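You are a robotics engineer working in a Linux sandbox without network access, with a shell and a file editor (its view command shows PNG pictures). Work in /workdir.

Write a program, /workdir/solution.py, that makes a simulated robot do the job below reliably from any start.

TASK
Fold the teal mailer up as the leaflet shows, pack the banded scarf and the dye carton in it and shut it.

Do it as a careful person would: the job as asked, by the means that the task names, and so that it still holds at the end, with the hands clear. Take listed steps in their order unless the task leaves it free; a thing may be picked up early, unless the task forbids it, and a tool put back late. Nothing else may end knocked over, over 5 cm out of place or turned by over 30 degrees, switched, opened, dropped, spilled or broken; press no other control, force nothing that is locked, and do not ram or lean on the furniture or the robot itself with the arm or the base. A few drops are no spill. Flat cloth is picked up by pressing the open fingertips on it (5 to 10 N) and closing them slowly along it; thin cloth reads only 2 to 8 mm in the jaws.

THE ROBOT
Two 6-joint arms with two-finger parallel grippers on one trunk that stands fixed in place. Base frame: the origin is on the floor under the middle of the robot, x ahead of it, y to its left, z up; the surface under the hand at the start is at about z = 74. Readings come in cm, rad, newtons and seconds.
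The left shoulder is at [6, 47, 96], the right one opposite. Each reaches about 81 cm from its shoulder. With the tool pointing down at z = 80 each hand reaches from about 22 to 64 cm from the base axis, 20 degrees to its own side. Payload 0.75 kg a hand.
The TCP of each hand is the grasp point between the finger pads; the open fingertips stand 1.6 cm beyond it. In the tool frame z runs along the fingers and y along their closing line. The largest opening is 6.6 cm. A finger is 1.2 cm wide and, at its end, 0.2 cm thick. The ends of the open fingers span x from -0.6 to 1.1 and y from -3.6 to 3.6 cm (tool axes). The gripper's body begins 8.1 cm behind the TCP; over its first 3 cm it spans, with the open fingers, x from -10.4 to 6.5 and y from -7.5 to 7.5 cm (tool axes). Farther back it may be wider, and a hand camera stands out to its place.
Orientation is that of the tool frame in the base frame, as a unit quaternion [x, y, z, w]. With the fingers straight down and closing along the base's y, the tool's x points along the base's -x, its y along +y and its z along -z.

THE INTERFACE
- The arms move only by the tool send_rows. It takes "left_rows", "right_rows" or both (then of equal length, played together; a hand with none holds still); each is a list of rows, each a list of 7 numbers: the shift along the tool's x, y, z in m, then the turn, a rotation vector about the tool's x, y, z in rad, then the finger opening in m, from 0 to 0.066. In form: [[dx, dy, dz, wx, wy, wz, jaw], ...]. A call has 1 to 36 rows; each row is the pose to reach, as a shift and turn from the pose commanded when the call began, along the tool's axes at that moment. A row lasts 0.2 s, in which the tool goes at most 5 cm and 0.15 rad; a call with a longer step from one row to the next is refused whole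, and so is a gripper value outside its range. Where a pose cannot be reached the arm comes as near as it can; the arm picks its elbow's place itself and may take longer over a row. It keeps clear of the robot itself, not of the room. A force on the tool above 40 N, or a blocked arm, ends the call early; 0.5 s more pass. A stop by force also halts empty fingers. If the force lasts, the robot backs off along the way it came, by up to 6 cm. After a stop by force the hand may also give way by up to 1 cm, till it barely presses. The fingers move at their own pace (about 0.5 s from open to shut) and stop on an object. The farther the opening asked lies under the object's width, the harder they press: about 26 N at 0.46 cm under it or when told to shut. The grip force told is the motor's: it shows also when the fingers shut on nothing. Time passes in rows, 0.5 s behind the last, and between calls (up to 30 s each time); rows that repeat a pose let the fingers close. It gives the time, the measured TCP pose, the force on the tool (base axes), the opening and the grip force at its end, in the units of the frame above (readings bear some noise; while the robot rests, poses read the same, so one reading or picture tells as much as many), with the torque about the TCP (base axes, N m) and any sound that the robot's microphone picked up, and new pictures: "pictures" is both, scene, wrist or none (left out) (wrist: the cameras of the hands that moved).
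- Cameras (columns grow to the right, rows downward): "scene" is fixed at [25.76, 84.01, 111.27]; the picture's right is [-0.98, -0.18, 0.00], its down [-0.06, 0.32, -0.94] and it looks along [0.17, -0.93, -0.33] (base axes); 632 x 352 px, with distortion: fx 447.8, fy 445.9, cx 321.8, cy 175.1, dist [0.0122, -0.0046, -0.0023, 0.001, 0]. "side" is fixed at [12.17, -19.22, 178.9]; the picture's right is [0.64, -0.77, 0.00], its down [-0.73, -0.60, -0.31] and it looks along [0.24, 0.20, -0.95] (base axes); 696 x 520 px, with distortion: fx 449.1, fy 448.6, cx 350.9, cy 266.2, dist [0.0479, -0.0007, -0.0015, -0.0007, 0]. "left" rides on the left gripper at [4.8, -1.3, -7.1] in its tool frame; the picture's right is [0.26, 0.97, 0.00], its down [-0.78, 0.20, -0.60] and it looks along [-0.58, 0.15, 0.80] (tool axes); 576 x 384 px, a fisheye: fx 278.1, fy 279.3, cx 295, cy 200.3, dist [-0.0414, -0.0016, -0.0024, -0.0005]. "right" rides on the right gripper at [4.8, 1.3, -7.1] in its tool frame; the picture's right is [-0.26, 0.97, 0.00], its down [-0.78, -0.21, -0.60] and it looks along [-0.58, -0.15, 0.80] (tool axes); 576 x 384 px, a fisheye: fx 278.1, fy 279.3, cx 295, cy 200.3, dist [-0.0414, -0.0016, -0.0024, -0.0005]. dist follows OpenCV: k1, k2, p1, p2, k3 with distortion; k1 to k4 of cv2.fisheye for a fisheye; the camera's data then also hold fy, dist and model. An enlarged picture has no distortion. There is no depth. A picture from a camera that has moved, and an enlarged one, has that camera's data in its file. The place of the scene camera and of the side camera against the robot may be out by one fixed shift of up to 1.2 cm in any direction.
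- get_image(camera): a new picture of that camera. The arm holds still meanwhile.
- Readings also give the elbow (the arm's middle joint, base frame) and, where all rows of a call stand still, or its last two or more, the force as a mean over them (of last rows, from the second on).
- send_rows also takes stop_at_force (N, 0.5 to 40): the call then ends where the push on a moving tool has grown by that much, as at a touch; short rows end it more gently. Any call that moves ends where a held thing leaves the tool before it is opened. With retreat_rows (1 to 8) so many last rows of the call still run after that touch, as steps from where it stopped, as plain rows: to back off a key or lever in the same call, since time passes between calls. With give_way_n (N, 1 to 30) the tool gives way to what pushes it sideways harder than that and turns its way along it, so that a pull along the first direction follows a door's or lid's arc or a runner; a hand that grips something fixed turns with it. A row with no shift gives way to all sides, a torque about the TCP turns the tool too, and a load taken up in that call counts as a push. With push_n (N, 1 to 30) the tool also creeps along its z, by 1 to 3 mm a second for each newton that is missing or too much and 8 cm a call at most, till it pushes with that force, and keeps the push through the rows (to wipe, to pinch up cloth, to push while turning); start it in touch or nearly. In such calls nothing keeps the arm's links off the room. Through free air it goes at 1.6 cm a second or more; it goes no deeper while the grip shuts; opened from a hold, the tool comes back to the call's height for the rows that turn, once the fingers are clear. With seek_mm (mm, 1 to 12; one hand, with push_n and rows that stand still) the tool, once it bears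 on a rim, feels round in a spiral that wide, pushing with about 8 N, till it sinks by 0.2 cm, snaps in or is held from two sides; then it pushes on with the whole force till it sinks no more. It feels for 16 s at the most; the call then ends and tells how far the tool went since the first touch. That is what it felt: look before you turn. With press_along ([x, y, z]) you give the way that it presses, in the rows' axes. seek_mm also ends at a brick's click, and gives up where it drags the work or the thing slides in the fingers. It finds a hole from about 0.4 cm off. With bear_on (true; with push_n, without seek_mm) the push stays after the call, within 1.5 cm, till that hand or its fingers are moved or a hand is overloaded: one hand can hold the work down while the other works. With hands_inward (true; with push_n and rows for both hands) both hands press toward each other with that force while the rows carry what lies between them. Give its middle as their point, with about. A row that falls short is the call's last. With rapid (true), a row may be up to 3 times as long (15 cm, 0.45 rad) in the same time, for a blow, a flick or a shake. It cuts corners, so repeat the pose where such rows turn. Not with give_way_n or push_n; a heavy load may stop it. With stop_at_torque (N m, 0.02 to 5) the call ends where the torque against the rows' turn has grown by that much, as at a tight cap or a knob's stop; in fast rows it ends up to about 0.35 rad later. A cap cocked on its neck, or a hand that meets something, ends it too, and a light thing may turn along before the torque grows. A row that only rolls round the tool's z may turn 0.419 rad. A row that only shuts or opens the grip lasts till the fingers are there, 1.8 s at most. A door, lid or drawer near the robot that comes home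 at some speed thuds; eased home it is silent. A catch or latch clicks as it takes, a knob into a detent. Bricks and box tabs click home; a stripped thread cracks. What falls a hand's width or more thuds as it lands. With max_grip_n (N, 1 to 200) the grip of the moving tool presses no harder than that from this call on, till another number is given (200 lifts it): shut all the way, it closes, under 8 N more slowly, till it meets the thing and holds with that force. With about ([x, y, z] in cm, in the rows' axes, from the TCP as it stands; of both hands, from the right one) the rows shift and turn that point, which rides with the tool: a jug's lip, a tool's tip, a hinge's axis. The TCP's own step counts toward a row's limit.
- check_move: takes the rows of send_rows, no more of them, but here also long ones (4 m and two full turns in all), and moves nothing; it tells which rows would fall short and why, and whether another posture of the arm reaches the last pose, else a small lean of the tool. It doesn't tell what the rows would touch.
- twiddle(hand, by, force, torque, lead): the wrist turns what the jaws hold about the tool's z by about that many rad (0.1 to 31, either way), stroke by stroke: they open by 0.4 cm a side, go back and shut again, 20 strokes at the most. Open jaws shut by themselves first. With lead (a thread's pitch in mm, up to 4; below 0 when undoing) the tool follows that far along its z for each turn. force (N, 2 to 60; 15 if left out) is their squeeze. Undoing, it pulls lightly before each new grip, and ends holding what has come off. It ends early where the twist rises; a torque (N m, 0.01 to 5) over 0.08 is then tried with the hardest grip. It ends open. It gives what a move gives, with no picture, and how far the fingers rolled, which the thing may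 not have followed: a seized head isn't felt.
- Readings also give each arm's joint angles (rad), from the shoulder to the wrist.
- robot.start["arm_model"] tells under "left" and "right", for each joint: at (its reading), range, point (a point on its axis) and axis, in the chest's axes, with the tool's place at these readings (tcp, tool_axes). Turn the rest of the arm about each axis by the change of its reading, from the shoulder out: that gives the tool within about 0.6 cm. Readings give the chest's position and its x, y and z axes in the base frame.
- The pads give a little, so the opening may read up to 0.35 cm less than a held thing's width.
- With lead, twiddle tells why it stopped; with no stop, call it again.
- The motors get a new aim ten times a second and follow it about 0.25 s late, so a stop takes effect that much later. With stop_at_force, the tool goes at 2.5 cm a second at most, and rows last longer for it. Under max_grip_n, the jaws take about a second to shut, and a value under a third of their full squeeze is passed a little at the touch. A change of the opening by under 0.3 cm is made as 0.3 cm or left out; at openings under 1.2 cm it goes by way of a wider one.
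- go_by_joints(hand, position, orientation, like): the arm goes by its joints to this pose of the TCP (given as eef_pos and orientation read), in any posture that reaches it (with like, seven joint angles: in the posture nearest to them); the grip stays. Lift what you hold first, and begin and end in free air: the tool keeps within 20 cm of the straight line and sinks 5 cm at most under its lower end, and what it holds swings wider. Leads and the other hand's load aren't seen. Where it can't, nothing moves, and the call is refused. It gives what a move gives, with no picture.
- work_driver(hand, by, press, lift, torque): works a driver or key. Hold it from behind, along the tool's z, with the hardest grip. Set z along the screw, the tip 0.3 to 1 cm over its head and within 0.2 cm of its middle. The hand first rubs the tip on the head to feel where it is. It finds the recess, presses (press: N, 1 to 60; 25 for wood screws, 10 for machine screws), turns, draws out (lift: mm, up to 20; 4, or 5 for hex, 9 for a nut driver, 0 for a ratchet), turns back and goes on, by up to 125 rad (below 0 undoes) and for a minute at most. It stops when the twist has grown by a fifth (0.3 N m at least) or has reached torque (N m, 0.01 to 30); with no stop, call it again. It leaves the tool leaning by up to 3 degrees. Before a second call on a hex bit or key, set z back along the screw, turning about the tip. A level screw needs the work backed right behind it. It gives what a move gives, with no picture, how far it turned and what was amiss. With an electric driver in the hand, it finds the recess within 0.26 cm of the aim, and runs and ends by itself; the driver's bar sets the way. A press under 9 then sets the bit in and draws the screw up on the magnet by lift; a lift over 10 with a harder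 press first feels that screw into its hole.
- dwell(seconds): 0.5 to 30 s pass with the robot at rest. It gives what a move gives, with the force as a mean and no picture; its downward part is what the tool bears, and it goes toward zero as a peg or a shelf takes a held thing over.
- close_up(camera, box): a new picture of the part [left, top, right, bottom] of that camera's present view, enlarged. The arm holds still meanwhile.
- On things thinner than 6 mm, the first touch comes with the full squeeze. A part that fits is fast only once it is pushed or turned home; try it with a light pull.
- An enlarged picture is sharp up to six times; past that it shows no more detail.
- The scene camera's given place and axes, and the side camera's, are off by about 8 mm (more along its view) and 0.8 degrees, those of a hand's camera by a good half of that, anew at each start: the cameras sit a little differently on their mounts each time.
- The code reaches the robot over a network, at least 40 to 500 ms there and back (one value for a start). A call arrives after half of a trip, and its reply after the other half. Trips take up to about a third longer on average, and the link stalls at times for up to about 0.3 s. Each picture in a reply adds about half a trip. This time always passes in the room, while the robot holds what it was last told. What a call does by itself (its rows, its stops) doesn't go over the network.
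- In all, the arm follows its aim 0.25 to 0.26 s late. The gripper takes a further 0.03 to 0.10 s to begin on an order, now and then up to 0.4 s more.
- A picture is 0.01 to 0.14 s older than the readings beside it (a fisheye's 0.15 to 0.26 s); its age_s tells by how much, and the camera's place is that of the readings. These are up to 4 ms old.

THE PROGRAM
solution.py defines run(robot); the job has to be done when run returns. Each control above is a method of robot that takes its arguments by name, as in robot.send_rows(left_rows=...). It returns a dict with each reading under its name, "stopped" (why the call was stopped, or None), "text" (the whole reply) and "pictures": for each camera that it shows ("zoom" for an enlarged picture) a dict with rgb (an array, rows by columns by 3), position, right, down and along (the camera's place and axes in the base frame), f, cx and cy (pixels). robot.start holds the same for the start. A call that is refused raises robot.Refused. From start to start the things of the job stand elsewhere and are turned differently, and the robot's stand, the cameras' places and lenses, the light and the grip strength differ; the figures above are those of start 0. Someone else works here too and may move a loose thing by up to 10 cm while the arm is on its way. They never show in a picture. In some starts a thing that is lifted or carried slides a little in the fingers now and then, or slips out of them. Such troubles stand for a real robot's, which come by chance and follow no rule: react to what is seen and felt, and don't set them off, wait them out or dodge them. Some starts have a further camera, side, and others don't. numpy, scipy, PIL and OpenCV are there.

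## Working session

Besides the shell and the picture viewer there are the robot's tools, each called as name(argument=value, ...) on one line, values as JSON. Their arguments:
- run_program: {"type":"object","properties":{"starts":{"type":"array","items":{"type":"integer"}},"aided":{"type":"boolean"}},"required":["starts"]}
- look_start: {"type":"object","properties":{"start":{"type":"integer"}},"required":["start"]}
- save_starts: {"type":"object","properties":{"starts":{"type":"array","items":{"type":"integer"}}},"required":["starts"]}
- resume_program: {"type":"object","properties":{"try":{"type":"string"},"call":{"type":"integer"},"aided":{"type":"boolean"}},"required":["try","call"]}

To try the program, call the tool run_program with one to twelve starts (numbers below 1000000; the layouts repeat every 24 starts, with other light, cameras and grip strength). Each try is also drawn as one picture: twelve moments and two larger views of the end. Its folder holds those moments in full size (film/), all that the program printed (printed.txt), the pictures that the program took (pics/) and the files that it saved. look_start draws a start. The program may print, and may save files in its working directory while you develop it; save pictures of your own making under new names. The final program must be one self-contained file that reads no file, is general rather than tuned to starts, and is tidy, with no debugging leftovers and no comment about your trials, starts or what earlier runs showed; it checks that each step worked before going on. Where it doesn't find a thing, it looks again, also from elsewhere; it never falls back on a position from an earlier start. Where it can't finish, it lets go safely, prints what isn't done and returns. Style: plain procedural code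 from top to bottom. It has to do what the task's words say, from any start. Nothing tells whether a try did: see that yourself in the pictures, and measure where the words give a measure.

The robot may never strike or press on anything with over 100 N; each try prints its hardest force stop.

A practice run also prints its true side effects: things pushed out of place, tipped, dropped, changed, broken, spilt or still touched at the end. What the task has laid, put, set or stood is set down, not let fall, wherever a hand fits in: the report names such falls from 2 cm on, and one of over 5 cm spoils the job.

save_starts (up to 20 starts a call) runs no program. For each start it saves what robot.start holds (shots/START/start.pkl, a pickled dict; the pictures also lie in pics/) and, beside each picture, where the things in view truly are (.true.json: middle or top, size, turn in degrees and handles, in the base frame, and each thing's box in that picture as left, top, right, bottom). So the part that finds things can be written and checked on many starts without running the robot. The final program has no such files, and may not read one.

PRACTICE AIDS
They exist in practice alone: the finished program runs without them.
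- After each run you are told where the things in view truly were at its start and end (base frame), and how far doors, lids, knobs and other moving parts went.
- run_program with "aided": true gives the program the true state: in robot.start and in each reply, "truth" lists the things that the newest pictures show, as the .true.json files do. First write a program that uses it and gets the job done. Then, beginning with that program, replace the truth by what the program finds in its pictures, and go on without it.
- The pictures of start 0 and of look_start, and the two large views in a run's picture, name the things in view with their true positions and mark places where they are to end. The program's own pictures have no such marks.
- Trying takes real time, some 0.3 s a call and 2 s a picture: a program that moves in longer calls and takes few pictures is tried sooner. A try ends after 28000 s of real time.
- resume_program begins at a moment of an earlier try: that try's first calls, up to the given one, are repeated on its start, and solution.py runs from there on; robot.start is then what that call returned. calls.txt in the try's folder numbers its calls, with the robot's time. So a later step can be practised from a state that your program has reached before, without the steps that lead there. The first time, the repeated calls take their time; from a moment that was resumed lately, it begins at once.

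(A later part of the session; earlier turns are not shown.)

run_program(starts=[84,85,86,87,88,89,90,91,92,100,107,99])

```text
start 84: the program ran to its end; ended at 1350 s after 469 calls; force stops 0; side effects: none; picture: runs/086_start84/film.png
truly, at the start (base frame, cm): teal mailer middle [30.5, -0.7, 74.1], turned -66.0 degrees; banded scarf middle [39.9, -28.7, 75.8], turned 24.0 degrees; teal mailer inside top [30.9, -0.5, 74.3], turned -66.0 degrees; dye carton middle [43.3, -38.1, 75.8], turned 15.0 degrees; teal mailer back wall middle [38.6, 2.9, 74.1], turned to -0.0 degrees (shut 90.0, open 0.0); teal mailer left back ear middle [33.8, 13.3, 74.1], turned to 0.0 degrees (shut 90.0, open 0.0); teal mailer lid middle [46.5, 6.4, 74.1], turned to -0.0 degrees (shut 90.0, open 0.0); teal mailer left outer wall middle [25.5, 10.8, 74.1], turned to -0.0 degrees (shut 90.0, open 0.0); teal mailer right back ear middle [43.1, -7.7, 74.1], turned to 0.0 degrees (shut 90.0, open 0.0); teal mailer front wall middle [22.5, -4.2, 74.1], turned to 0.0 degrees (shut 90.0, open 0.0); teal mailer left lid wing middle [42.3, 16.0, 74.1], turned to 0.0 degrees (shut 90.0, open 0.0); teal mailer right outer wall middle [35.6, -12.1, 74.1], turned to -0.0 degrees (shut 90.0, open 0.0); teal mailer left wall top middle [24.1, 14.0, 74.1], turned to 0.0 degrees (shut 90.0, open 0.0); teal mailer right lid wing middle [50.8, -3.3, 74.1], turned to 0.0 degrees (shut 90.0, open 0.0); teal mailer left front ear middle [18.0, 6.4, 74.1], turned to -0.0 degrees (shut 90.0, open 0.0); goods board middle [41.6, -33.4, 74.4], turned 20.0 degrees
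truly, at the end (base frame, cm): teal mailer middle [35.0, 5.9, 74.1], turned -90.0 degrees; banded scarf middle [34.5, 5.9, 75.2], turned -91.0 degrees; teal mailer inside top [35.4, 5.9, 74.3], turned -90.0 degrees; dye carton middle [34.2, 5.6, 77.1], turned -91.0 degrees; teal mailer right wall top middle [35.0, -3.1, 80.4], turned to 93.6 degrees (shut 90.0, open 0.0); teal mailer left wall top middle [34.9, 14.9, 80.4], turned to 93.1 degrees (shut 90.0, open 0.0); teal mailer right outer wall middle [35.0, -3.4, 77.3], turned to 89.6 degrees (shut 90.0, open 0.0); teal mailer right lid wing middle [35.1, -2.3, 77.9], turned to 89.0 degrees (shut 90.0, open 0.0); teal mailer left outer wall middle [34.9, 15.3, 77.3], turned to 89.6 degrees (shut 90.0, open 0.0); teal mailer right inner wall middle [35.0, -2.7, 77.3], turned to 85.8 degrees (shut 90.0, open 0.0); teal mailer right front ear middle [31.9, -3.1, 77.2], turned to 89.9 degrees (shut 90.0, open 0.0); teal mailer left lid wing middle [35.0, 14.1, 77.9], turned to 89.0 degrees (shut 90.0, open 0.0); teal mailer left inner wall middle [34.9, 14.5, 77.3], turned to 86.2 degrees (shut 90.0, open 0.0); teal mailer right back ear middle [38.1, -3.1, 77.1], turned to 90.0 degrees (shut 90.0, open 0.0); teal mailer left front ear middle [31.7, 14.9, 77.2], turned to 89.8 degrees (shut 90.0, open 0.0); teal mailer left back ear middle [38.0, 14.9, 77.1], turned to 89.7 degrees (shut 90.0, open 0.0)
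truly, parts that move: teal mailer back wall turns from 90 (shut) to 0 (open) degrees: -0 at the start, -0.1 to 100.5 on the way, 91.1 at the end; teal mailer left back ear turns from 90 (shut) to 0 (open) degrees: 0 at the start, -27.9 to 167.2 on the way, 89.7 at the end; teal mailer lid turns from 90 (shut) to 0 (open) degrees: -0 at the start, -8.9 to 91.3 on the way, 91.3 at the end; teal mailer left outer wall turns from 90 (shut) to 0 (open) degrees: -0 at the start, -0.1 to 90.7 on the way, 89.6 at the end; teal mailer right back ear turns from 90 (shut) to 0 (open) degrees: 0 at the start, -27.9 to 166.2 on the way, 90 at the end; teal mailer front wall turns from 90 (shut) to 0 (open) degrees: 0 at the start, 0 to 145.5 on the way, 89.3 at the end; teal mailer left lid wing turns from 90 (shut) to 0 (open) degrees: 0 at the start, -1.9 to 148.7 on the way, 89 at the end; teal mailer right outer wall turns from 90 (shut) to 0 (open) degrees: -0 at the start, -0.1 to 91 on the way, 89.6 at the end
The mailer is folded, packed and shut.
clock 1349.3

start 85: the program ran to its end; ended at 1351 s after 459 calls; force stops 0; side effects: none; picture: runs/086_start85/film.png
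truly, at the start (base frame, cm): teal mailer middle [29.3, 1.9, 74.1], turned -73.0 degrees; banded scarf middle [35.2, -39.4, 75.8], turned -157.0 degrees; teal mailer inside top [29.6, 2.0, 74.3], turned -73.0 degrees; dye carton middle [31.9, -29.9, 75.8], turned -166.0 degrees; teal mailer front wall middle [20.9, -0.6, 74.1], turned to 0.0 degrees (shut 90.0, open 0.0); teal mailer right outer wall middle [32.8, -10.1, 74.1], turned to -0.0 degrees (shut 90.0, open 0.0); teal mailer back wall middle [37.7, 4.4, 74.1], turned to -0.0 degrees (shut 90.0, open 0.0); teal mailer right front ear middle [24.3, -11.6, 74.1], turned to -0.0 degrees (shut 90.0, open 0.0); teal mailer right wall top middle [33.8, -13.4, 74.1], turned to 0.0 degrees (shut 90.0, open 0.0); teal mailer right back ear middle [40.9, -6.6, 74.1], turned to 0.0 degrees (shut 90.0, open 0.0); teal mailer right inner wall middle [34.8, -16.7, 74.1], turned to 0.0 degrees (shut 90.0, open 0.0); teal mailer left outer wall middle [25.7, 13.9, 74.1], turned to -0.0 degrees (shut 90.0, open 0.0); teal mailer left front ear middle [17.7, 10.4, 74.1], turned to -0.0 degrees (shut 90.0, open 0.0); teal mailer left back ear middle [34.3, 15.4, 74.1], turned to 0.0 degrees (shut 90.0, open 0.0); teal mailer lid middle [46.0, 6.9, 74.1], turned to -0.0 degrees (shut 90.0, open 0.0); teal mailer left wall top middle [24.7, 17.2, 74.1], turned to 0.0 degrees (shut 90.0, open 0.0)
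truly, at the end (base frame, cm): teal mailer middle [35.9, 5.3, 74.1], turned -89.0 degrees; banded scarf middle [35.4, 5.2, 75.2], turned 91.0 degrees; teal mailer inside top [36.3, 5.3, 74.3], turned -89.0 degrees; dye carton middle [35.2, 5.0, 77.1], turned 89.0 degrees; teal mailer left wall top middle [35.9, 14.3, 80.4], turned to 93.6 degrees (shut 90.0, open 0.0); teal mailer right wall top middle [36.0, -3.7, 80.4], turned to 93.3 degrees (shut 90.0, open 0.0); teal mailer left outer wall middle [35.8, 14.6, 77.3], turned to 89.6 degrees (shut 90.0, open 0.0); teal mailer left lid wing middle [36.0, 13.5, 77.9], turned to 89.0 degrees (shut 90.0, open 0.0); teal mailer right outer wall middle [36.0, -4.1, 77.3], turned to 89.6 degrees (shut 90.0, open 0.0); teal mailer right lid wing middle [36.1, -2.9, 77.9], turned to 89.0 degrees (shut 90.0, open 0.0); teal mailer left inner wall middle [35.9, 13.9, 77.3], turned to 85.8 degrees (shut 90.0, open 0.0); teal mailer left front ear middle [32.7, 14.3, 77.2], turned to 89.5 degrees (shut 90.0, open 0.0); teal mailer right inner wall middle [36.0, -3.3, 77.3], turned to 86.0 degrees (shut 90.0, open 0.0); teal mailer right front ear middle [32.8, -3.7, 77.2], turned to 89.9 degrees (shut 90.0, open 0.0); teal mailer left back ear middle [38.9, 14.3, 77.1], turned to 89.5 degrees (shut 90.0, open 0.0); teal mailer right back ear middle [39.1, -3.7, 77.1], turned to 89.9 degrees (shut 90.0, open 0.0)
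truly, parts that move: teal mailer front wall turns from 90 (shut) to 0 (open) degrees: 0 at the start, 0 to 145.2 on the way, 89.3 at the end; teal mailer right outer wall turns from 90 (shut) to 0 (open) degrees: -0 at the start, -0.1 to 90.8 on the way, 89.6 at the end; teal mailer back wall turns from 90 (shut) to 0 (open) degrees: -0 at the start, -0 to 98.7 on the way, 90.9 at the end; teal mailer right front ear turns from 90 (shut) to 0 (open) degrees: -0 at the start, -19.7 to 166.2 on the way, 89.9 at the end; teal mailer right wall top turns from 90 (shut) to 0 (open) degrees: 0 at the start, -0.9 to 98.4 on the way, 93.3 at the end; teal mailer right back ear turns from 90 (shut) to 0 (open) degrees: 0 at the start, -27.8 to 168.8 on the way, 89.9 at the end; teal mailer right inner wall turns from 90 (shut) to 0 (open) degrees: 0 at the start, 0 to 109.8 on the way, 86 at the end; teal mailer left outer wall turns from 90 (shut) to 0 (open) degrees: -0 at the start, -0 to 90.4 on the way, 89.6 at the end
The mailer is folded, packed and shut.
clock 1350.9

start 86: the program ran to its end; ended at 1447 s after 511 calls; force stops 1, the hardest at 40 N; side effects: none; picture: runs/086_start86/film.png
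truly, at the start (base frame, cm): teal mailer middle [30.9, 7.3, 74.1], turned -75.0 degrees; banded scarf middle [37.9, -35.6, 75.8], turned 159.0 degrees; teal mailer inside top [31.3, 7.4, 74.3], turned -75.0 degrees; dye carton middle [42.1, -26.5, 75.8], turned 150.0 degrees; teal mailer back wall middle [39.4, 9.6, 74.1], turned to -0.0 degrees (shut 90.0, open 0.0); teal mailer right outer wall middle [34.2, -4.8, 74.1], turned to -0.0 degrees (shut 90.0, open 0.0); teal mailer right back ear middle [42.3, -1.5, 74.1], turned to 0.0 degrees (shut 90.0, open 0.0); teal mailer right wall top middle [35.1, -8.1, 74.1], turned to 0.0 degrees (shut 90.0, open 0.0); teal mailer front wall middle [22.4, 5.0, 74.1], turned to 0.0 degrees (shut 90.0, open 0.0); teal mailer right front ear middle [25.6, -6.1, 74.1], turned to -0.0 degrees (shut 90.0, open 0.0); teal mailer lid middle [47.7, 11.9, 74.1], turned to -0.0 degrees (shut 90.0, open 0.0); teal mailer right inner wall middle [36.1, -11.4, 74.1], turned to 0.0 degrees (shut 90.0, open 0.0); teal mailer right lid wing middle [50.5, 1.8, 74.1], turned to 0.0 degrees (shut 90.0, open 0.0); teal mailer left back ear middle [36.2, 20.7, 74.1], turned to 0.0 degrees (shut 90.0, open 0.0); teal mailer left outer wall middle [27.5, 19.3, 74.1], turned to -0.0 degrees (shut 90.0, open 0.0); teal mailer left front ear middle [19.5, 16.1, 74.1], turned to -0.0 degrees (shut 90.0, open 0.0)
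truly, at the end (base frame, cm): teal mailer middle [37.1, 5.8, 74.1], turned -88.0 degrees; banded scarf middle [36.7, 5.7, 75.2], turned 92.0 degrees; teal mailer inside top [37.5, 5.9, 74.3], turned -88.0 degrees; dye carton middle [36.5, 5.7, 77.1], turned 93.0 degrees; teal mailer left wall top middle [36.9, 14.9, 80.4], turned to 93.3 degrees (shut 90.0, open 0.0); teal mailer right wall top middle [37.4, -3.2, 80.4], turned to 93.5 degrees (shut 90.0, open 0.0); teal mailer left outer wall middle [36.9, 15.2, 77.3], turned to 89.6 degrees (shut 90.0, open 0.0); teal mailer left lid wing middle [37.0, 14.1, 77.9], turned to 89.0 degrees (shut 90.0, open 0.0); teal mailer right outer wall middle [37.4, -3.5, 77.3], turned to 89.6 degrees (shut 90.0, open 0.0); teal mailer right lid wing middle [37.5, -2.4, 77.9], turned to 89.1 degrees (shut 90.0, open 0.0); teal mailer left inner wall middle [36.9, 14.5, 77.3], turned to 86.0 degrees (shut 90.0, open 0.0); teal mailer left front ear middle [33.7, 14.8, 77.2], turned to 89.5 degrees (shut 90.0, open 0.0); teal mailer right inner wall middle [37.4, -2.8, 77.3], turned to 85.8 degrees (shut 90.0, open 0.0); teal mailer right front ear middle [34.2, -3.2, 77.2], turned to 89.8 degrees (shut 90.0, open 0.0); teal mailer left back ear middle [40.0, 14.9, 77.1], turned to 89.5 degrees (shut 90.0, open 0.0); teal mailer right back ear middle [40.5, -3.1, 77.1], turned to 89.9 degrees (shut 90.0, open 0.0)
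truly, parts that move: teal mailer back wall turns from 90 (shut) to 0 (open) degrees: -0 at the start, -0 to 99.2 on the way, 91 at the end; teal mailer right outer wall turns from 90 (shut) to 0 (open) degrees: -0 at the start, -0.1 to 90.8 on the way, 89.6 at the end; teal mailer right back ear turns from 90 (shut) to 0 (open) degrees: 0 at the start, -25.5 to 167.3 on the way, 89.9 at the end; teal mailer right wall top turns from 90 (shut) to 0 (open) degrees: 0 at the start, -0.7 to 98.2 on the way, 93.5 at the end; teal mailer front wall turns from 90 (shut) to 0 (open) degrees: 0 at the start, 0 to 145.2 on the way, 89.4 at the end; teal mailer right front ear turns from 90 (shut) to 0 (open) degrees: -0 at the start, -19.6 to 165.1 on the way, 89.8 at the end; teal mailer lid turns from 90 (shut) to 0 (open) degrees: -0 at the start, -8.3 to 91.5 on the way, 91.5 at the end; teal mailer right inner wall turns from 90 (shut) to 0 (open) degrees: 0 at the start, 0 to 108.4 on the way, 85.8 at the end
The mailer is folded, packed and shut.
clock 1446.4

start 87: the program ran to its end; ended at 1352 s after 489 calls; force stops 0; side effects: none; picture: runs/086_start87/film.png
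truly, at the start (base frame, cm): teal mailer middle [38.7, 0.9, 74.1], turned -42.0 degrees; banded scarf middle [48.2, -27.9, 75.8], turned -53.0 degrees; teal mailer inside top [38.9, 1.2, 74.3], turned -42.0 degrees; dye carton middle [39.8, -33.4, 75.8], turned -62.0 degrees; teal mailer left outer wall middle [29.4, 9.2, 74.1], turned to -0.0 degrees (shut 90.0, open 0.0); teal mailer left back ear middle [35.9, 15.0, 74.1], turned to 0.0 degrees (shut 90.0, open 0.0); teal mailer back wall middle [44.6, 7.4, 74.1], turned to -0.0 degrees (shut 90.0, open 0.0); teal mailer left wall top middle [26.8, 11.6, 74.1], turned to 0.0 degrees (shut 90.0, open 0.0); teal mailer left front ear middle [24.3, 2.1, 74.1], turned to -0.0 degrees (shut 90.0, open 0.0); teal mailer front wall middle [32.8, -5.6, 74.1], turned to 0.0 degrees (shut 90.0, open 0.0); teal mailer left inner wall middle [24.2, 13.9, 74.1], turned to 0.0 degrees (shut 90.0, open 0.0); teal mailer left lid wing middle [42.5, 20.9, 74.1], turned to 0.0 degrees (shut 90.0, open 0.0); teal mailer lid middle [50.3, 13.9, 74.1], turned to -0.0 degrees (shut 90.0, open 0.0); teal mailer right outer wall middle [48.0, -7.5, 74.1], turned to -0.0 degrees (shut 90.0, open 0.0); teal mailer right back ear middle [53.0, -0.3, 74.1], turned to 0.0 degrees (shut 90.0, open 0.0); goods board middle [44.0, -30.6, 74.4], turned -57.0 degrees
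truly, at the end (base frame, cm): teal mailer middle [36.1, 5.6, 74.1], turned -89.0 degrees; banded scarf middle [35.6, 5.3, 75.2], turned -89.0 degrees; teal mailer inside top [36.5, 5.6, 74.3], turned -89.0 degrees; dye carton middle [35.4, 5.1, 77.1], turned -88.0 degrees; teal mailer left wall top middle [35.9, 14.6, 80.4], turned to 93.8 degrees (shut 90.0, open 0.0); teal mailer right wall top middle [36.3, -3.4, 80.4], turned to 93.2 degrees (shut 90.0, open 0.0); teal mailer left outer wall middle [35.9, 15.0, 77.3], turned to 89.6 degrees (shut 90.0, open 0.0); teal mailer right outer wall middle [36.3, -3.7, 77.3], turned to 89.6 degrees (shut 90.0, open 0.0); teal mailer left lid wing middle [36.0, 13.9, 77.9], turned to 89.0 degrees (shut 90.0, open 0.0); teal mailer right lid wing middle [36.4, -2.6, 77.9], turned to 90.2 degrees (shut 90.0, open 0.0); teal mailer left inner wall middle [35.9, 14.3, 77.3], turned to 85.6 degrees (shut 90.0, open 0.0); teal mailer right inner wall middle [36.3, -3.0, 77.3], turned to 86.2 degrees (shut 90.0, open 0.0); teal mailer left front ear middle [32.7, 14.5, 77.2], turned to 89.8 degrees (shut 90.0, open 0.0); teal mailer right front ear middle [33.1, -3.4, 77.2], turned to 90.0 degrees (shut 90.0, open 0.0); teal mailer left back ear middle [39.0, 14.7, 77.1], turned to 89.7 degrees (shut 90.0, open 0.0); teal mailer right back ear middle [39.4, -3.3, 77.1], turned to 90.1 degrees (shut 90.0, open 0.0)
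truly, parts that move: teal mailer left outer wall turns from 90 (shut) to 0 (open) degrees: -0 at the start, -0 to 90.4 on the way, 89.6 at the end; teal mailer left back ear turns from 90 (shut) to 0 (open) degrees: 0 at the start, -39.9 to 165.7 on the way, 89.7 at the end; teal mailer back wall turns from 90 (shut) to 0 (open) degrees: -0 at the start, -0.1 to 98.8 on the way, 91 at the end; teal mailer left wall top turns from 90 (shut) to 0 (open) degrees: 0 at the start, -0.6 to 99.2 on the way, 93.8 at the end; teal mailer left front ear turns from 90 (shut) to 0 (open) degrees: -0 at the start, -16.5 to 166.3 on the way, 89.8 at the end; teal mailer front wall turns from 90 (shut) to 0 (open) degrees: 0 at the start, 0 to 143.7 on the way, 89.3 at the end; teal mailer left inner wall turns from 90 (shut) to 0 (open) degrees: 0 at the start, 0 to 109.5 on the way, 85.6 at the end; teal mailer left lid wing turns from 90 (shut) to 0 (open) degrees: 0 at the start, -2.9 to 148.7 on the way, 89 at the end
The mailer is folded, packed and shut.
clock 1351.3

start 88: the program ran to its end; ended at 1587 s after 512 calls; force stops 0; side effects: none; picture: runs/086_start88/film.png
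truly, at the start (base frame, cm): teal mailer middle [36.2, 19.1, 74.1], turned -80.0 degrees; banded scarf middle [39.1, -20.8, 75.8], turned 149.0 degrees; teal mailer inside top [36.6, 19.2, 74.3], turned -80.0 degrees; dye carton middle [44.8, -12.7, 75.8], turned 140.0 degrees; goods board middle [41.9, -16.7, 74.4], turned 145.0 degrees; teal mailer right inner wall middle [39.5, 0.0, 74.1], turned to 0.0 degrees (shut 90.0, open 0.0); teal mailer right wall top middle [38.9, 3.4, 74.1], turned to 0.0 degrees (shut 90.0, open 0.0); teal mailer right front ear middle [29.6, 6.3, 74.1], turned to -0.0 degrees (shut 90.0, open 0.0); teal mailer right outer wall middle [38.3, 6.8, 74.1], turned to -0.0 degrees (shut 90.0, open 0.0); teal mailer back wall middle [44.9, 20.6, 74.1], turned to -0.0 degrees (shut 90.0, open 0.0); teal mailer left outer wall middle [34.1, 31.4, 74.1], turned to -0.0 degrees (shut 90.0, open 0.0); teal mailer left back ear middle [42.8, 31.9, 74.1], turned to 0.0 degrees (shut 90.0, open 0.0); teal mailer front wall middle [27.6, 17.6, 74.1], turned to 0.0 degrees (shut 90.0, open 0.0); teal mailer left wall top middle [33.5, 34.9, 74.1], turned to 0.0 degrees (shut 90.0, open 0.0); teal mailer left front ear middle [25.7, 29.0, 74.1], turned to -0.0 degrees (shut 90.0, open 0.0); teal mailer lid middle [53.4, 22.1, 74.1], turned to -0.0 degrees (shut 90.0, open 0.0)
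truly, at the end (base frame, cm): teal mailer middle [36.1, 7.3, 74.1], turned -87.0 degrees; banded scarf middle [35.2, 7.4, 75.2], turned 97.0 degrees; teal mailer inside top [36.5, 7.3, 74.3], turned -87.0 degrees; dye carton middle [35.0, 7.1, 77.1], turned 92.0 degrees; teal mailer left wall top middle [35.6, 16.3, 80.4], turned to 93.6 degrees (shut 90.0, open 0.0); teal mailer right wall top middle [36.6, -1.7, 80.4], turned to 92.9 degrees (shut 90.0, open 0.0); teal mailer right outer wall middle [36.6, -2.0, 77.3], turned to 89.6 degrees (shut 90.0, open 0.0); teal mailer left outer wall middle [35.6, 16.7, 77.3], turned to 89.6 degrees (shut 90.0, open 0.0); teal mailer right lid wing middle [36.7, -0.9, 77.9], turned to 89.3 degrees (shut 90.0, open 0.0); teal mailer left lid wing middle [35.8, 15.5, 77.9], turned to 89.0 degrees (shut 90.0, open 0.0); teal mailer right inner wall middle [36.6, -1.3, 77.3], turned to 86.5 degrees (shut 90.0, open 0.0); teal mailer left inner wall middle [35.6, 15.9, 77.3], turned to 85.7 degrees (shut 90.0, open 0.0); teal mailer right front ear middle [33.4, -1.8, 77.2], turned to 90.0 degrees (shut 90.0, open 0.0); teal mailer left front ear middle [32.4, 16.1, 77.2], turned to 89.8 degrees (shut 90.0, open 0.0); teal mailer right back ear middle [39.7, -1.5, 77.1], turned to 90.1 degrees (shut 90.0, open 0.0); teal mailer left back ear middle [38.7, 16.5, 77.1], turned to 89.7 degrees (shut 90.0, open 0.0)
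truly, parts that move: teal mailer right inner wall turns from 90 (shut) to 0 (open) degrees: 0 at the start, 0 to 110.7 on the way, 86.5 at the end; teal mailer right wall top turns from 90 (shut) to 0 (open) degrees: 0 at the start, -0.6 to 94.2 on the way, 92.9 at the end; teal mailer right front ear turns from 90 (shut) to 0 (open) degrees: -0 at the start, -19.4 to 169.3 on the way, 90 at the end; teal mailer right outer wall turns from 90 (shut) to 0 (open) degrees: -0 at the start, -0.1 to 90.7 on the way, 89.6 at the end; teal mailer back wall turns from 90 (shut) to 0 (open) degrees: -0 at the start, -0 to 99.3 on the way, 90.9 at the end; teal mailer left outer wall turns from 90 (shut) to 0 (open) degrees: -0 at the start, -0.1 to 90.5 on the way, 89.6 at the end; teal mailer left back ear turns from 90 (shut) to 0 (open) degrees: 0 at the start, -62.9 to 167.2 on the way, 89.7 at the end; teal mailer front wall turns from 90 (shut) to 0 (open) degrees: 0 at the start, 0 to 145.1 on the way, 89.4 at the end
The mailer is folded, packed and shut.
clock 1586.8

start 89: the program ran to its end; ended at 1388 s after 468 calls; force stops 0; side effects: none; picture: runs/086_start89/film.png
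truly, at the start (base frame, cm): teal mailer middle [39.4, 9.3, 74.1], turned -61.0 degrees; banded scarf middle [52.4, -25.6, 75.8], turned 3.0 degrees; teal mailer inside top [39.8, 9.5, 74.3], turned -61.0 degrees; dye carton middle [52.2, -35.6, 75.8], turned -6.0 degrees; teal mailer front wall middle [31.7, 5.1, 74.1], turned to 0.0 degrees (shut 90.0, open 0.0); teal mailer left front ear middle [26.3, 15.2, 74.1], turned to -0.0 degrees (shut 90.0, open 0.0); teal mailer left outer wall middle [33.4, 20.3, 74.1], turned to -0.0 degrees (shut 90.0, open 0.0); teal mailer left wall top middle [31.8, 23.3, 74.1], turned to 0.0 degrees (shut 90.0, open 0.0); teal mailer back wall middle [47.2, 13.5, 74.1], turned to -0.0 degrees (shut 90.0, open 0.0); teal mailer right front ear middle [37.4, -5.0, 74.1], turned to -0.0 degrees (shut 90.0, open 0.0); teal mailer left back ear middle [41.5, 23.5, 74.1], turned to 0.0 degrees (shut 90.0, open 0.0); teal mailer right outer wall middle [45.4, -1.7, 74.1], turned to -0.0 degrees (shut 90.0, open 0.0); teal mailer left inner wall middle [30.1, 26.3, 74.1], turned to 0.0 degrees (shut 90.0, open 0.0); goods board middle [52.3, -30.6, 74.4], turned -1.0 degrees; teal mailer right wall top middle [47.1, -4.7, 74.1], turned to 0.0 degrees (shut 90.0, open 0.0); teal mailer right back ear middle [52.6, 3.4, 74.1], turned to 0.0 degrees (shut 90.0, open 0.0)
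truly, at the end (base frame, cm): teal mailer middle [36.1, 6.1, 74.1], turned -87.0 degrees; banded scarf middle [35.7, 6.1, 75.2], turned 92.0 degrees; dye carton middle [35.6, 5.7, 77.1], turned -87.0 degrees; teal mailer left wall top middle [35.7, 15.1, 80.4], turned to 93.5 degrees (shut 90.0, open 0.0); teal mailer right wall top middle [36.5, -2.9, 80.4], turned to 93.3 degrees (shut 90.0, open 0.0); teal mailer left outer wall middle [35.6, 15.4, 77.3], turned to 89.6 degrees (shut 90.0, open 0.0); teal mailer left lid wing middle [35.8, 14.3, 77.9], turned to 89.1 degrees (shut 90.0, open 0.0); teal mailer right outer wall middle [36.5, -3.3, 77.3], turned to 89.6 degrees (shut 90.0, open 0.0); teal mailer right lid wing middle [36.5, -2.1, 77.9], turned to 89.4 degrees (shut 90.0, open 0.0); teal mailer left inner wall middle [35.7, 14.7, 77.3], turned to 85.8 degrees (shut 90.0, open 0.0); teal mailer left front ear middle [32.5, 14.9, 77.2], turned to 89.7 degrees (shut 90.0, open 0.0); teal mailer right inner wall middle [36.4, -2.6, 77.3], turned to 86.0 degrees (shut 90.0, open 0.0); teal mailer right front ear middle [33.3, -3.1, 77.2], turned to 89.7 degrees (shut 90.0, open 0.0); teal mailer left back ear middle [38.7, 15.2, 77.1], turned to 89.7 degrees (shut 90.0, open 0.0); teal mailer right back ear middle [39.5, -2.8, 77.1], turned to 89.8 degrees (shut 90.0, open 0.0); teal mailer lid middle [36.1, 6.1, 80.2], turned to 91.3 degrees (shut 90.0, open 0.0)
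truly, parts that move: teal mailer front wall turns from 90 (shut) to 0 (open) degrees: 0 at the start, 0 to 146.4 on the way, 89.3 at the end; teal mailer left front ear turns from 90 (shut) to 0 (open) degrees: -0 at the start, -23 to 163.1 on the way, 89.7 at the end; teal mailer left outer wall turns from 90 (shut) to 0 (open) degrees: -0 at the start, -0 to 90.6 on the way, 89.6 at the end; teal mailer left wall top turns from 90 (shut) to 0 (open) degrees: 0 at the start, -0.8 to 99.4 on the way, 93.5 at the end; teal mailer back wall turns from 90 (shut) to 0 (open) degrees: -0 at the start, -0 to 99.7 on the way, 91.1 at the end; teal mailer right front ear turns from 90 (shut) to 0 (open) degrees: -0 at the start, -22.8 to 164 on the way, 89.7 at the end; teal mailer left back ear turns from 90 (shut) to 0 (open) degrees: 0 at the start, -34.3 to 168.4 on the way, 89.7 at the end; teal mailer right outer wall turns from 90 (shut) to 0 (open) degrees: -0 at the start, -0.1 to 90.7 on the way, 89.6 at the end
The mailer is folded, packed and shut.
clock 1387.3

start 90: the program ran to its end; ended at 1331 s after 487 calls; force stops 0; side effects: none; picture: runs/086_start90/film.png
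truly, at the start (base frame, cm): teal mailer middle [34.1, 5.5, 74.1], turned -66.0 degrees; banded scarf middle [41.8, -39.6, 75.8], turned -99.0 degrees; teal mailer inside top [34.5, 5.7, 74.3], turned -66.0 degrees; dye carton middle [32.1, -37.4, 75.8], turned -108.0 degrees; goods board middle [36.9, -38.5, 74.4], turned -103.0 degrees; teal mailer front wall middle [26.1, 2.0, 74.1], turned to 0.0 degrees (shut 90.0, open 0.0); teal mailer right front ear middle [30.8, -8.5, 74.1], turned to -0.0 degrees (shut 90.0, open 0.0); teal mailer left front ear middle [21.6, 12.6, 74.1], turned to -0.0 degrees (shut 90.0, open 0.0); teal mailer right outer wall middle [39.1, -6.0, 74.1], turned to -0.0 degrees (shut 90.0, open 0.0); teal mailer left outer wall middle [29.1, 17.0, 74.1], turned to -0.0 degrees (shut 90.0, open 0.0); teal mailer back wall middle [42.2, 9.0, 74.1], turned to -0.0 degrees (shut 90.0, open 0.0); teal mailer right wall top middle [40.5, -9.2, 74.1], turned to 0.0 degrees (shut 90.0, open 0.0); teal mailer left wall top middle [27.7, 20.1, 74.1], turned to 0.0 degrees (shut 90.0, open 0.0); teal mailer right inner wall middle [41.9, -12.3, 74.1], turned to 0.0 degrees (shut 90.0, open 0.0); teal mailer right back ear middle [46.6, -1.6, 74.1], turned to 0.0 degrees (shut 90.0, open 0.0); teal mailer left back ear middle [37.4, 19.5, 74.1], turned to 0.0 degrees (shut 90.0, open 0.0)
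truly, at the end (base frame, cm): teal mailer middle [36.0, 5.5, 74.1], turned -87.0 degrees; banded scarf middle [35.6, 5.6, 75.2], turned 92.0 degrees; teal mailer inside top [36.4, 5.6, 74.3], turned -87.0 degrees; dye carton middle [35.3, 5.1, 77.1], turned 92.0 degrees; teal mailer right wall top middle [36.4, -3.5, 80.4], turned to 93.7 degrees (shut 90.0, open 0.0); teal mailer left wall top middle [35.5, 14.5, 80.4], turned to 94.0 degrees (shut 90.0, open 0.0); teal mailer right outer wall middle [36.4, -3.8, 77.3], turned to 89.6 degrees (shut 90.0, open 0.0); teal mailer left outer wall middle [35.5, 14.9, 77.3], turned to 89.6 degrees (shut 90.0, open 0.0); teal mailer left lid wing middle [35.6, 13.8, 77.9], turned to 89.0 degrees (shut 90.0, open 0.0); teal mailer right lid wing middle [36.5, -2.7, 77.9], turned to 89.2 degrees (shut 90.0, open 0.0); teal mailer right inner wall middle [36.4, -3.1, 77.3], turned to 85.6 degrees (shut 90.0, open 0.0); teal mailer left front ear middle [32.3, 14.4, 77.2], turned to 89.5 degrees (shut 90.0, open 0.0); teal mailer left inner wall middle [35.5, 14.2, 77.3], turned to 85.3 degrees (shut 90.0, open 0.0); teal mailer right back ear middle [39.5, -3.3, 77.1], turned to 90.0 degrees (shut 90.0, open 0.0); teal mailer left back ear middle [38.6, 14.7, 77.1], turned to 89.5 degrees (shut 90.0, open 0.0); teal mailer lid middle [36.0, 5.5, 80.2], turned to 91.3 degrees (shut 90.0, open 0.0)
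truly, parts that move: teal mailer front wall turns from 90 (shut) to 0 (open) degrees: 0 at the start, 0 to 144.8 on the way, 89.2 at the end; teal mailer right front ear turns from 90 (shut) to 0 (open) degrees: -0 at the start, -18.5 to 167.2 on the way, 90 at the end; teal mailer left front ear turns from 90 (shut) to 0 (open) degrees: -0 at the start, -19 to 163.9 on the way, 89.5 at the end; teal mailer right outer wall turns from 90 (shut) to 0 (open) degrees: -0 at the start, -0.1 to 90.7 on the way, 89.6 at the end; teal mailer left outer wall turns from 90 (shut) to 0 (open) degrees: -0 at the start, -0 to 90.4 on the way, 89.6 at the end; teal mailer back wall turns from 90 (shut) to 0 (open) degrees: -0 at the start, -0 to 99.4 on the way, 91.1 at the end; teal mailer right wall top turns from 90 (shut) to 0 (open) degrees: 0 at the start, -0.7 to 98.4 on the way, 93.7 at the end; teal mailer left wall top turns from 90 (shut) to 0 (open) degrees: 0 at the start, -0.8 to 98.4 on the way, 94 at the end
The mailer is folded, packed and shut.
clock 1330.7

start 91: the program ran to its end; ended at 1437 s after 482 calls; force stops 0; side effects: none; picture: runs/086_start91/film.png
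truly, at the start (base frame, cm): teal mailer middle [37.2, 11.3, 74.1], turned -69.0 degrees; banded scarf middle [40.8, -25.7, 75.8], turned 113.0 degrees; teal mailer inside top [37.6, 11.4, 74.3], turned -69.0 degrees; dye carton middle [50.2, -22.4, 75.8], turned 104.0 degrees; goods board middle [45.5, -24.0, 74.4], turned 109.0 degrees; teal mailer right inner wall middle [44.1, -6.9, 74.1], turned to 0.0 degrees (shut 90.0, open 0.0); teal mailer front wall middle [29.0, 8.2, 74.1], turned to 0.0 degrees (shut 90.0, open 0.0); teal mailer left front ear middle [25.1, 19.0, 74.1], turned to -0.0 degrees (shut 90.0, open 0.0); teal mailer left outer wall middle [32.8, 23.0, 74.1], turned to -0.0 degrees (shut 90.0, open 0.0); teal mailer right wall top middle [42.9, -3.7, 74.1], turned to 0.0 degrees (shut 90.0, open 0.0); teal mailer right front ear middle [33.2, -2.5, 74.1], turned to -0.0 degrees (shut 90.0, open 0.0); teal mailer back wall middle [45.5, 14.4, 74.1], turned to -0.0 degrees (shut 90.0, open 0.0); teal mailer left wall top middle [31.6, 26.2, 74.1], turned to 0.0 degrees (shut 90.0, open 0.0); teal mailer left back ear middle [41.3, 25.1, 74.1], turned to 0.0 degrees (shut 90.0, open 0.0); teal mailer right outer wall middle [41.6, -0.4, 74.1], turned to -0.0 degrees (shut 90.0, open 0.0); teal mailer left inner wall middle [30.4, 29.4, 74.1], turned to 0.0 degrees (shut 90.0, open 0.0)
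truly, at the end (base frame, cm): teal mailer middle [36.5, 6.3, 74.1], turned -89.0 degrees; banded scarf middle [36.2, 6.5, 75.2], turned 91.0 degrees; teal mailer inside top [36.9, 6.3, 74.3], turned -89.0 degrees; dye carton middle [36.0, 6.0, 77.1], turned 91.0 degrees; teal mailer right wall top middle [36.7, -2.7, 80.4], turned to 93.8 degrees (shut 90.0, open 0.0); teal mailer left wall top middle [36.3, 15.3, 80.4], turned to 94.1 degrees (shut 90.0, open 0.0); teal mailer right outer wall middle [36.8, -3.1, 77.3], turned to 89.6 degrees (shut 90.0, open 0.0); teal mailer right lid wing middle [36.8, -2.0, 77.9], turned to 89.1 degrees (shut 90.0, open 0.0); teal mailer left outer wall middle [36.3, 15.6, 77.3], turned to 89.6 degrees (shut 90.0, open 0.0); teal mailer left lid wing middle [36.4, 14.5, 77.9], turned to 89.2 degrees (shut 90.0, open 0.0); teal mailer right inner wall middle [36.7, -2.4, 77.3], turned to 85.5 degrees (shut 90.0, open 0.0); teal mailer right front ear middle [33.6, -2.8, 77.2], turned to 89.5 degrees (shut 90.0, open 0.0); teal mailer left front ear middle [33.1, 15.2, 77.2], turned to 89.5 degrees (shut 90.0, open 0.0); teal mailer left inner wall middle [36.3, 14.9, 77.3], turned to 85.2 degrees (shut 90.0, open 0.0); teal mailer right back ear middle [39.8, -2.6, 77.1], turned to 90.0 degrees (shut 90.0, open 0.0); teal mailer left back ear middle [39.4, 15.4, 77.1], turned to 89.5 degrees (shut 90.0, open 0.0)
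truly, parts that move: teal mailer right inner wall turns from 90 (shut) to 0 (open) degrees: 0 at the start, 0 to 107.3 on the way, 85.5 at the end; teal mailer front wall turns from 90 (shut) to 0 (open) degrees: 0 at the start, 0 to 145.5 on the way, 89.2 at the end; teal mailer left front ear turns from 90 (shut) to 0 (open) degrees: -0 at the start, -20.8 to 162.6 on the way, 89.5 at the end; teal mailer left outer wall turns from 90 (shut) to 0 (open) degrees: -0 at the start, -0.1 to 90.5 on the way, 89.6 at the end; teal mailer right wall top turns from 90 (shut) to 0 (open) degrees: 0 at the start, -0.6 to 99.5 on the way, 93.8 at the end; teal mailer right front ear turns from 90 (shut) to 0 (open) degrees: -0 at the start, -20.5 to 167.2 on the way, 89.5 at the end; teal mailer back wall turns from 90 (shut) to 0 (open) degrees: -0 at the start, -0 to 94.9 on the way, 91.2 at the end; teal mailer left wall top turns from 90 (shut) to 0 (open) degrees: 0 at the start, -0.8 to 98.8 on the way, 94.1 at the end
The mailer is folded, packed and shut.
clock 1436.7

start 92: the program ran to its end; ended at 1484 s after 494 calls; force stops 0; side effects: none; picture: runs/086_start92/film.png
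truly, at the start (base frame, cm): teal mailer middle [34.5, 1.5, 74.1], turned -65.0 degrees; banded scarf middle [40.5, -34.2, 75.8], turned 97.0 degrees; teal mailer inside top [34.9, 1.6, 74.3], turned -65.0 degrees; dye carton middle [50.5, -33.7, 75.8], turned 88.0 degrees; teal mailer front wall middle [26.6, -2.3, 74.1], turned to 0.0 degrees (shut 90.0, open 0.0); teal mailer left front ear middle [21.8, 8.2, 74.1], turned to -0.0 degrees (shut 90.0, open 0.0); goods board middle [45.5, -33.9, 74.4], turned 93.0 degrees; teal mailer left outer wall middle [29.2, 12.8, 74.1], turned to -0.0 degrees (shut 90.0, open 0.0); teal mailer right front ear middle [31.6, -12.6, 74.1], turned to -0.0 degrees (shut 90.0, open 0.0); teal mailer back wall middle [42.5, 5.2, 74.1], turned to -0.0 degrees (shut 90.0, open 0.0); teal mailer right outer wall middle [39.8, -9.9, 74.1], turned to -0.0 degrees (shut 90.0, open 0.0); teal mailer left wall top middle [27.7, 15.9, 74.1], turned to 0.0 degrees (shut 90.0, open 0.0); teal mailer left back ear middle [37.5, 15.5, 74.1], turned to 0.0 degrees (shut 90.0, open 0.0); teal mailer right wall top middle [41.3, -13.0, 74.1], turned to 0.0 degrees (shut 90.0, open 0.0); teal mailer right back ear middle [47.3, -5.3, 74.1], turned to 0.0 degrees (shut 90.0, open 0.0); teal mailer left inner wall middle [26.3, 19.0, 74.1], turned to 0.0 degrees (shut 90.0, open 0.0)
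truly, at the end (base frame, cm): teal mailer middle [36.7, 5.8, 74.1], turned -86.0 degrees; banded scarf middle [36.3, 5.9, 75.2], turned -88.0 degrees; teal mailer inside top [37.1, 5.8, 74.3], turned -86.0 degrees; dye carton middle [36.2, 5.3, 77.1], turned -86.0 degrees; teal mailer left wall top middle [36.1, 14.8, 80.4], turned to 93.9 degrees (shut 90.0, open 0.0); teal mailer right wall top middle [37.2, -3.2, 80.4], turned to 93.5 degrees (shut 90.0, open 0.0); teal mailer left outer wall middle [36.1, 15.1, 77.3], turned to 89.6 degrees (shut 90.0, open 0.0); teal mailer left lid wing middle [36.3, 14.0, 77.9], turned to 89.0 degrees (shut 90.0, open 0.0); teal mailer right outer wall middle [37.2, -3.6, 77.3], turned to 89.6 degrees (shut 90.0, open 0.0); teal mailer right lid wing middle [37.3, -2.4, 77.9], turned to 90.5 degrees (shut 90.0, open 0.0); teal mailer left front ear middle [32.9, 14.6, 77.2], turned to 89.5 degrees (shut 90.0, open 0.0); teal mailer left inner wall middle [36.1, 14.4, 77.3], turned to 85.4 degrees (shut 90.0, open 0.0); teal mailer right inner wall middle [37.2, -2.9, 77.3], turned to 85.8 degrees (shut 90.0, open 0.0); teal mailer right front ear middle [34.0, -3.4, 77.2], turned to 89.8 degrees (shut 90.0, open 0.0); teal mailer left back ear middle [39.2, 14.9, 77.1], turned to 89.6 degrees (shut 90.0, open 0.0); teal mailer right back ear middle [40.3, -3.0, 77.1], turned to 89.8 degrees (shut 90.0, open 0.0)
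truly, parts that move: teal mailer front wall turns from 90 (shut) to 0 (open) degrees: 0 at the start, 0 to 147.1 on the way, 89.3 at the end; teal mailer left front ear turns from 90 (shut) to 0 (open) degrees: -0 at the start, -25.1 to 165.6 on the way, 89.5 at the end; teal mailer left outer wall turns from 90 (shut) to 0 (open) degrees: -0 at the start, -0.1 to 90.5 on the way, 89.6 at the end; teal mailer right front ear turns from 90 (shut) to 0 (open) degrees: -0 at the start, -25 to 167.3 on the way, 89.8 at the end; teal mailer back wall turns from 90 (shut) to 0 (open) degrees: -0 at the start, -0 to 100 on the way, 91 at the end; teal mailer right outer wall turns from 90 (shut) to 0 (open) degrees: -0 at the start, -0.1 to 90.4 on the way, 89.6 at the end; teal mailer left wall top turns from 90 (shut) to 0 (open) degrees: 0 at the start, -0.6 to 98.9 on the way, 93.9 at the end; teal mailer left back ear turns from 90 (shut) to 0 (open) degrees: 0 at the start, -55.2 to 169.5 on the way, 89.6 at the end
The mailer is folded, packed and shut.
clock 1483.3

start 100: the program ran to its end; ended at 1507 s after 517 calls; force stops 0; side effects: none; picture: runs/086_start100/film.png
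truly, at the start (base frame, cm): teal mailer middle [43.4, 15.0, 74.1], turned -44.0 degrees; banded scarf middle [41.1, -19.9, 75.8], turned -131.0 degrees; teal mailer inside top [43.7, 15.3, 74.3], turned -44.0 degrees; dye carton middle [34.1, -12.9, 75.8], turned -140.0 degrees; teal mailer left outer wall middle [34.5, 23.7, 74.1], turned to -0.0 degrees (shut 90.0, open 0.0); teal mailer left wall top middle [32.0, 26.2, 74.1], turned to 0.0 degrees (shut 90.0, open 0.0); goods board middle [37.6, -16.4, 74.4], turned -135.0 degrees; teal mailer left front ear middle [29.2, 16.8, 74.1], turned to -0.0 degrees (shut 90.0, open 0.0); teal mailer left back ear middle [41.3, 29.2, 74.1], turned to 0.0 degrees (shut 90.0, open 0.0); teal mailer left inner wall middle [29.6, 28.6, 74.1], turned to 0.0 degrees (shut 90.0, open 0.0); teal mailer front wall middle [37.3, 8.7, 74.1], turned to 0.0 degrees (shut 90.0, open 0.0); teal mailer back wall middle [49.6, 21.3, 74.1], turned to -0.0 degrees (shut 90.0, open 0.0); teal mailer right front ear middle [45.6, 0.8, 74.1], turned to -0.0 degrees (shut 90.0, open 0.0); teal mailer left lid wing middle [48.2, 34.8, 74.1], turned to 0.0 degrees (shut 90.0, open 0.0); teal mailer lid middle [55.7, 27.5, 74.1], turned to -0.0 degrees (shut 90.0, open 0.0); teal mailer right outer wall middle [52.4, 6.2, 74.1], turned to -0.0 degrees (shut 90.0, open 0.0)
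truly, at the end (base frame, cm): teal mailer middle [36.1, 7.7, 74.1], turned -85.0 degrees; banded scarf middle [35.6, 7.8, 75.2], turned 97.0 degrees; teal mailer inside top [36.5, 7.7, 74.3], turned -85.0 degrees; dye carton middle [35.3, 10.1, 77.1], turned -80.0 degrees; teal mailer left wall top middle [35.4, 16.7, 80.4], turned to 93.9 degrees (shut 90.0, open 0.0); teal mailer right wall top middle [36.8, -1.3, 80.4], turned to 93.5 degrees (shut 90.0, open 0.0); teal mailer left outer wall middle [35.3, 17.0, 77.3], turned to 89.6 degrees (shut 90.0, open 0.0); teal mailer left lid wing middle [35.5, 15.9, 77.9], turned to 89.0 degrees (shut 90.0, open 0.0); teal mailer left inner wall middle [35.4, 16.3, 77.3], turned to 85.4 degrees (shut 90.0, open 0.0); teal mailer left front ear middle [32.2, 16.4, 77.2], turned to 89.5 degrees (shut 90.0, open 0.0); teal mailer left back ear middle [38.4, 16.9, 77.1], turned to 89.5 degrees (shut 90.0, open 0.0); teal mailer right outer wall middle [36.9, -1.7, 77.3], turned to 89.6 degrees (shut 90.0, open 0.0); teal mailer right lid wing middle [36.9, -0.5, 77.9], turned to 89.2 degrees (shut 90.0, open 0.0); teal mailer right inner wall middle [36.8, -0.9, 77.3], turned to 85.8 degrees (shut 90.0, open 0.0); teal mailer right front ear middle [33.7, -1.6, 77.2], turned to 89.9 degrees (shut 90.0, open 0.0); teal mailer right back ear middle [39.9, -1.0, 77.1], turned to 90.0 degrees (shut 90.0, open 0.0)
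truly, parts that move: teal mailer left outer wall turns from 90 (shut) to 0 (open) degrees: -0 at the start, -1 to 90.7 on the way, 89.6 at the end; teal mailer left wall top turns from 90 (shut) to 0 (open) degrees: 0 at the start, -0.8 to 99.1 on the way, 93.9 at the end; teal mailer left front ear turns from 90 (shut) to 0 (open) degrees: -0 at the start, -21 to 171.1 on the way, 89.5 at the end; teal mailer left back ear turns from 90 (shut) to 0 (open) degrees: 0 at the start, -58.8 to 168.7 on the way, 89.5 at the end; teal mailer left inner wall turns from 90 (shut) to 0 (open) degrees: 0 at the start, 0 to 109.8 on the way, 85.4 at the end; teal mailer front wall turns from 90 (shut) to 0 (open) degrees: 0 at the start, 0 to 145.6 on the way, 89.4 at the end; teal mailer back wall turns from 90 (shut) to 0 (open) degrees: -0 at the start, -0 to 147.9 on the way, 90.6 at the end; teal mailer right front ear turns from 90 (shut) to 0 (open) degrees: -0 at the start, -20.7 to 170.5 on the way, 89.9 at the end
The mailer is folded, packed and shut.
clock 1506.3

start 107: the program ran to its end; ended at 1528 s after 538 calls; force stops 0; side effects: none; picture: runs/086_start107/film.png
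truly, at the start (base frame, cm): teal mailer middle [32.3, 24.7, 74.1], turned -85.0 degrees; banded scarf middle [49.0, -19.1, 75.8], turned -169.0 degrees; teal mailer inside top [32.7, 24.8, 74.3], turned -85.0 degrees; dye carton middle [47.7, -9.1, 75.8], turned -178.0 degrees; teal mailer right inner wall middle [34.1, 5.4, 74.1], turned to 0.0 degrees (shut 90.0, open 0.0); teal mailer right wall top middle [33.8, 8.8, 74.1], turned to 0.0 degrees (shut 90.0, open 0.0); teal mailer back wall middle [41.1, 25.6, 74.1], turned to -0.0 degrees (shut 90.0, open 0.0); teal mailer left outer wall middle [31.2, 37.2, 74.1], turned to -0.0 degrees (shut 90.0, open 0.0); teal mailer left back ear middle [39.9, 37.0, 74.1], turned to 0.0 degrees (shut 90.0, open 0.0); teal mailer right outer wall middle [33.5, 12.3, 74.1], turned to -0.0 degrees (shut 90.0, open 0.0); teal mailer front wall middle [23.6, 23.9, 74.1], turned to 0.0 degrees (shut 90.0, open 0.0); teal mailer left wall top middle [30.8, 40.7, 74.1], turned to 0.0 degrees (shut 90.0, open 0.0); goods board middle [48.3, -14.1, 74.4], turned -173.0 degrees; teal mailer left front ear middle [22.6, 35.4, 74.1], turned to -0.0 degrees (shut 90.0, open 0.0); teal mailer right back ear middle [42.0, 14.1, 74.1], turned to 0.0 degrees (shut 90.0, open 0.0); teal mailer lid middle [49.7, 26.4, 74.1], turned to -0.0 degrees (shut 90.0, open 0.0)
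truly, at the end (base frame, cm): teal mailer middle [36.5, 7.1, 74.1], turned -84.0 degrees; banded scarf middle [35.8, 7.5, 75.2], turned -83.0 degrees; teal mailer inside top [36.9, 7.2, 74.3], turned -84.0 degrees; dye carton middle [35.8, 6.8, 77.1], turned -84.0 degrees; teal mailer left wall top middle [35.6, 16.1, 80.4], turned to 93.7 degrees (shut 90.0, open 0.0); teal mailer right wall top middle [37.4, -1.8, 80.4], turned to 94.1 degrees (shut 90.0, open 0.0); teal mailer left outer wall middle [35.6, 16.5, 77.3], turned to 89.6 degrees (shut 90.0, open 0.0); teal mailer left lid wing middle [35.8, 15.4, 77.9], turned to 89.0 degrees (shut 90.0, open 0.0); teal mailer left inner wall middle [35.6, 15.7, 77.3], turned to 85.7 degrees (shut 90.0, open 0.0); teal mailer left front ear middle [32.4, 15.8, 77.2], turned to 89.5 degrees (shut 90.0, open 0.0); teal mailer right outer wall middle [37.4, -2.2, 77.3], turned to 89.6 degrees (shut 90.0, open 0.0); teal mailer right lid wing middle [37.4, -1.0, 77.9], turned to 89.1 degrees (shut 90.0, open 0.0); teal mailer left back ear middle [38.7, 16.4, 77.1], turned to 89.5 degrees (shut 90.0, open 0.0); teal mailer right front ear middle [34.2, -2.1, 77.2], turned to 90.0 degrees (shut 90.0, open 0.0); teal mailer right inner wall middle [37.4, -1.4, 77.3], turned to 85.2 degrees (shut 90.0, open 0.0); teal mailer right back ear middle [40.5, -1.5, 77.1], turned to 90.0 degrees (shut 90.0, open 0.0)
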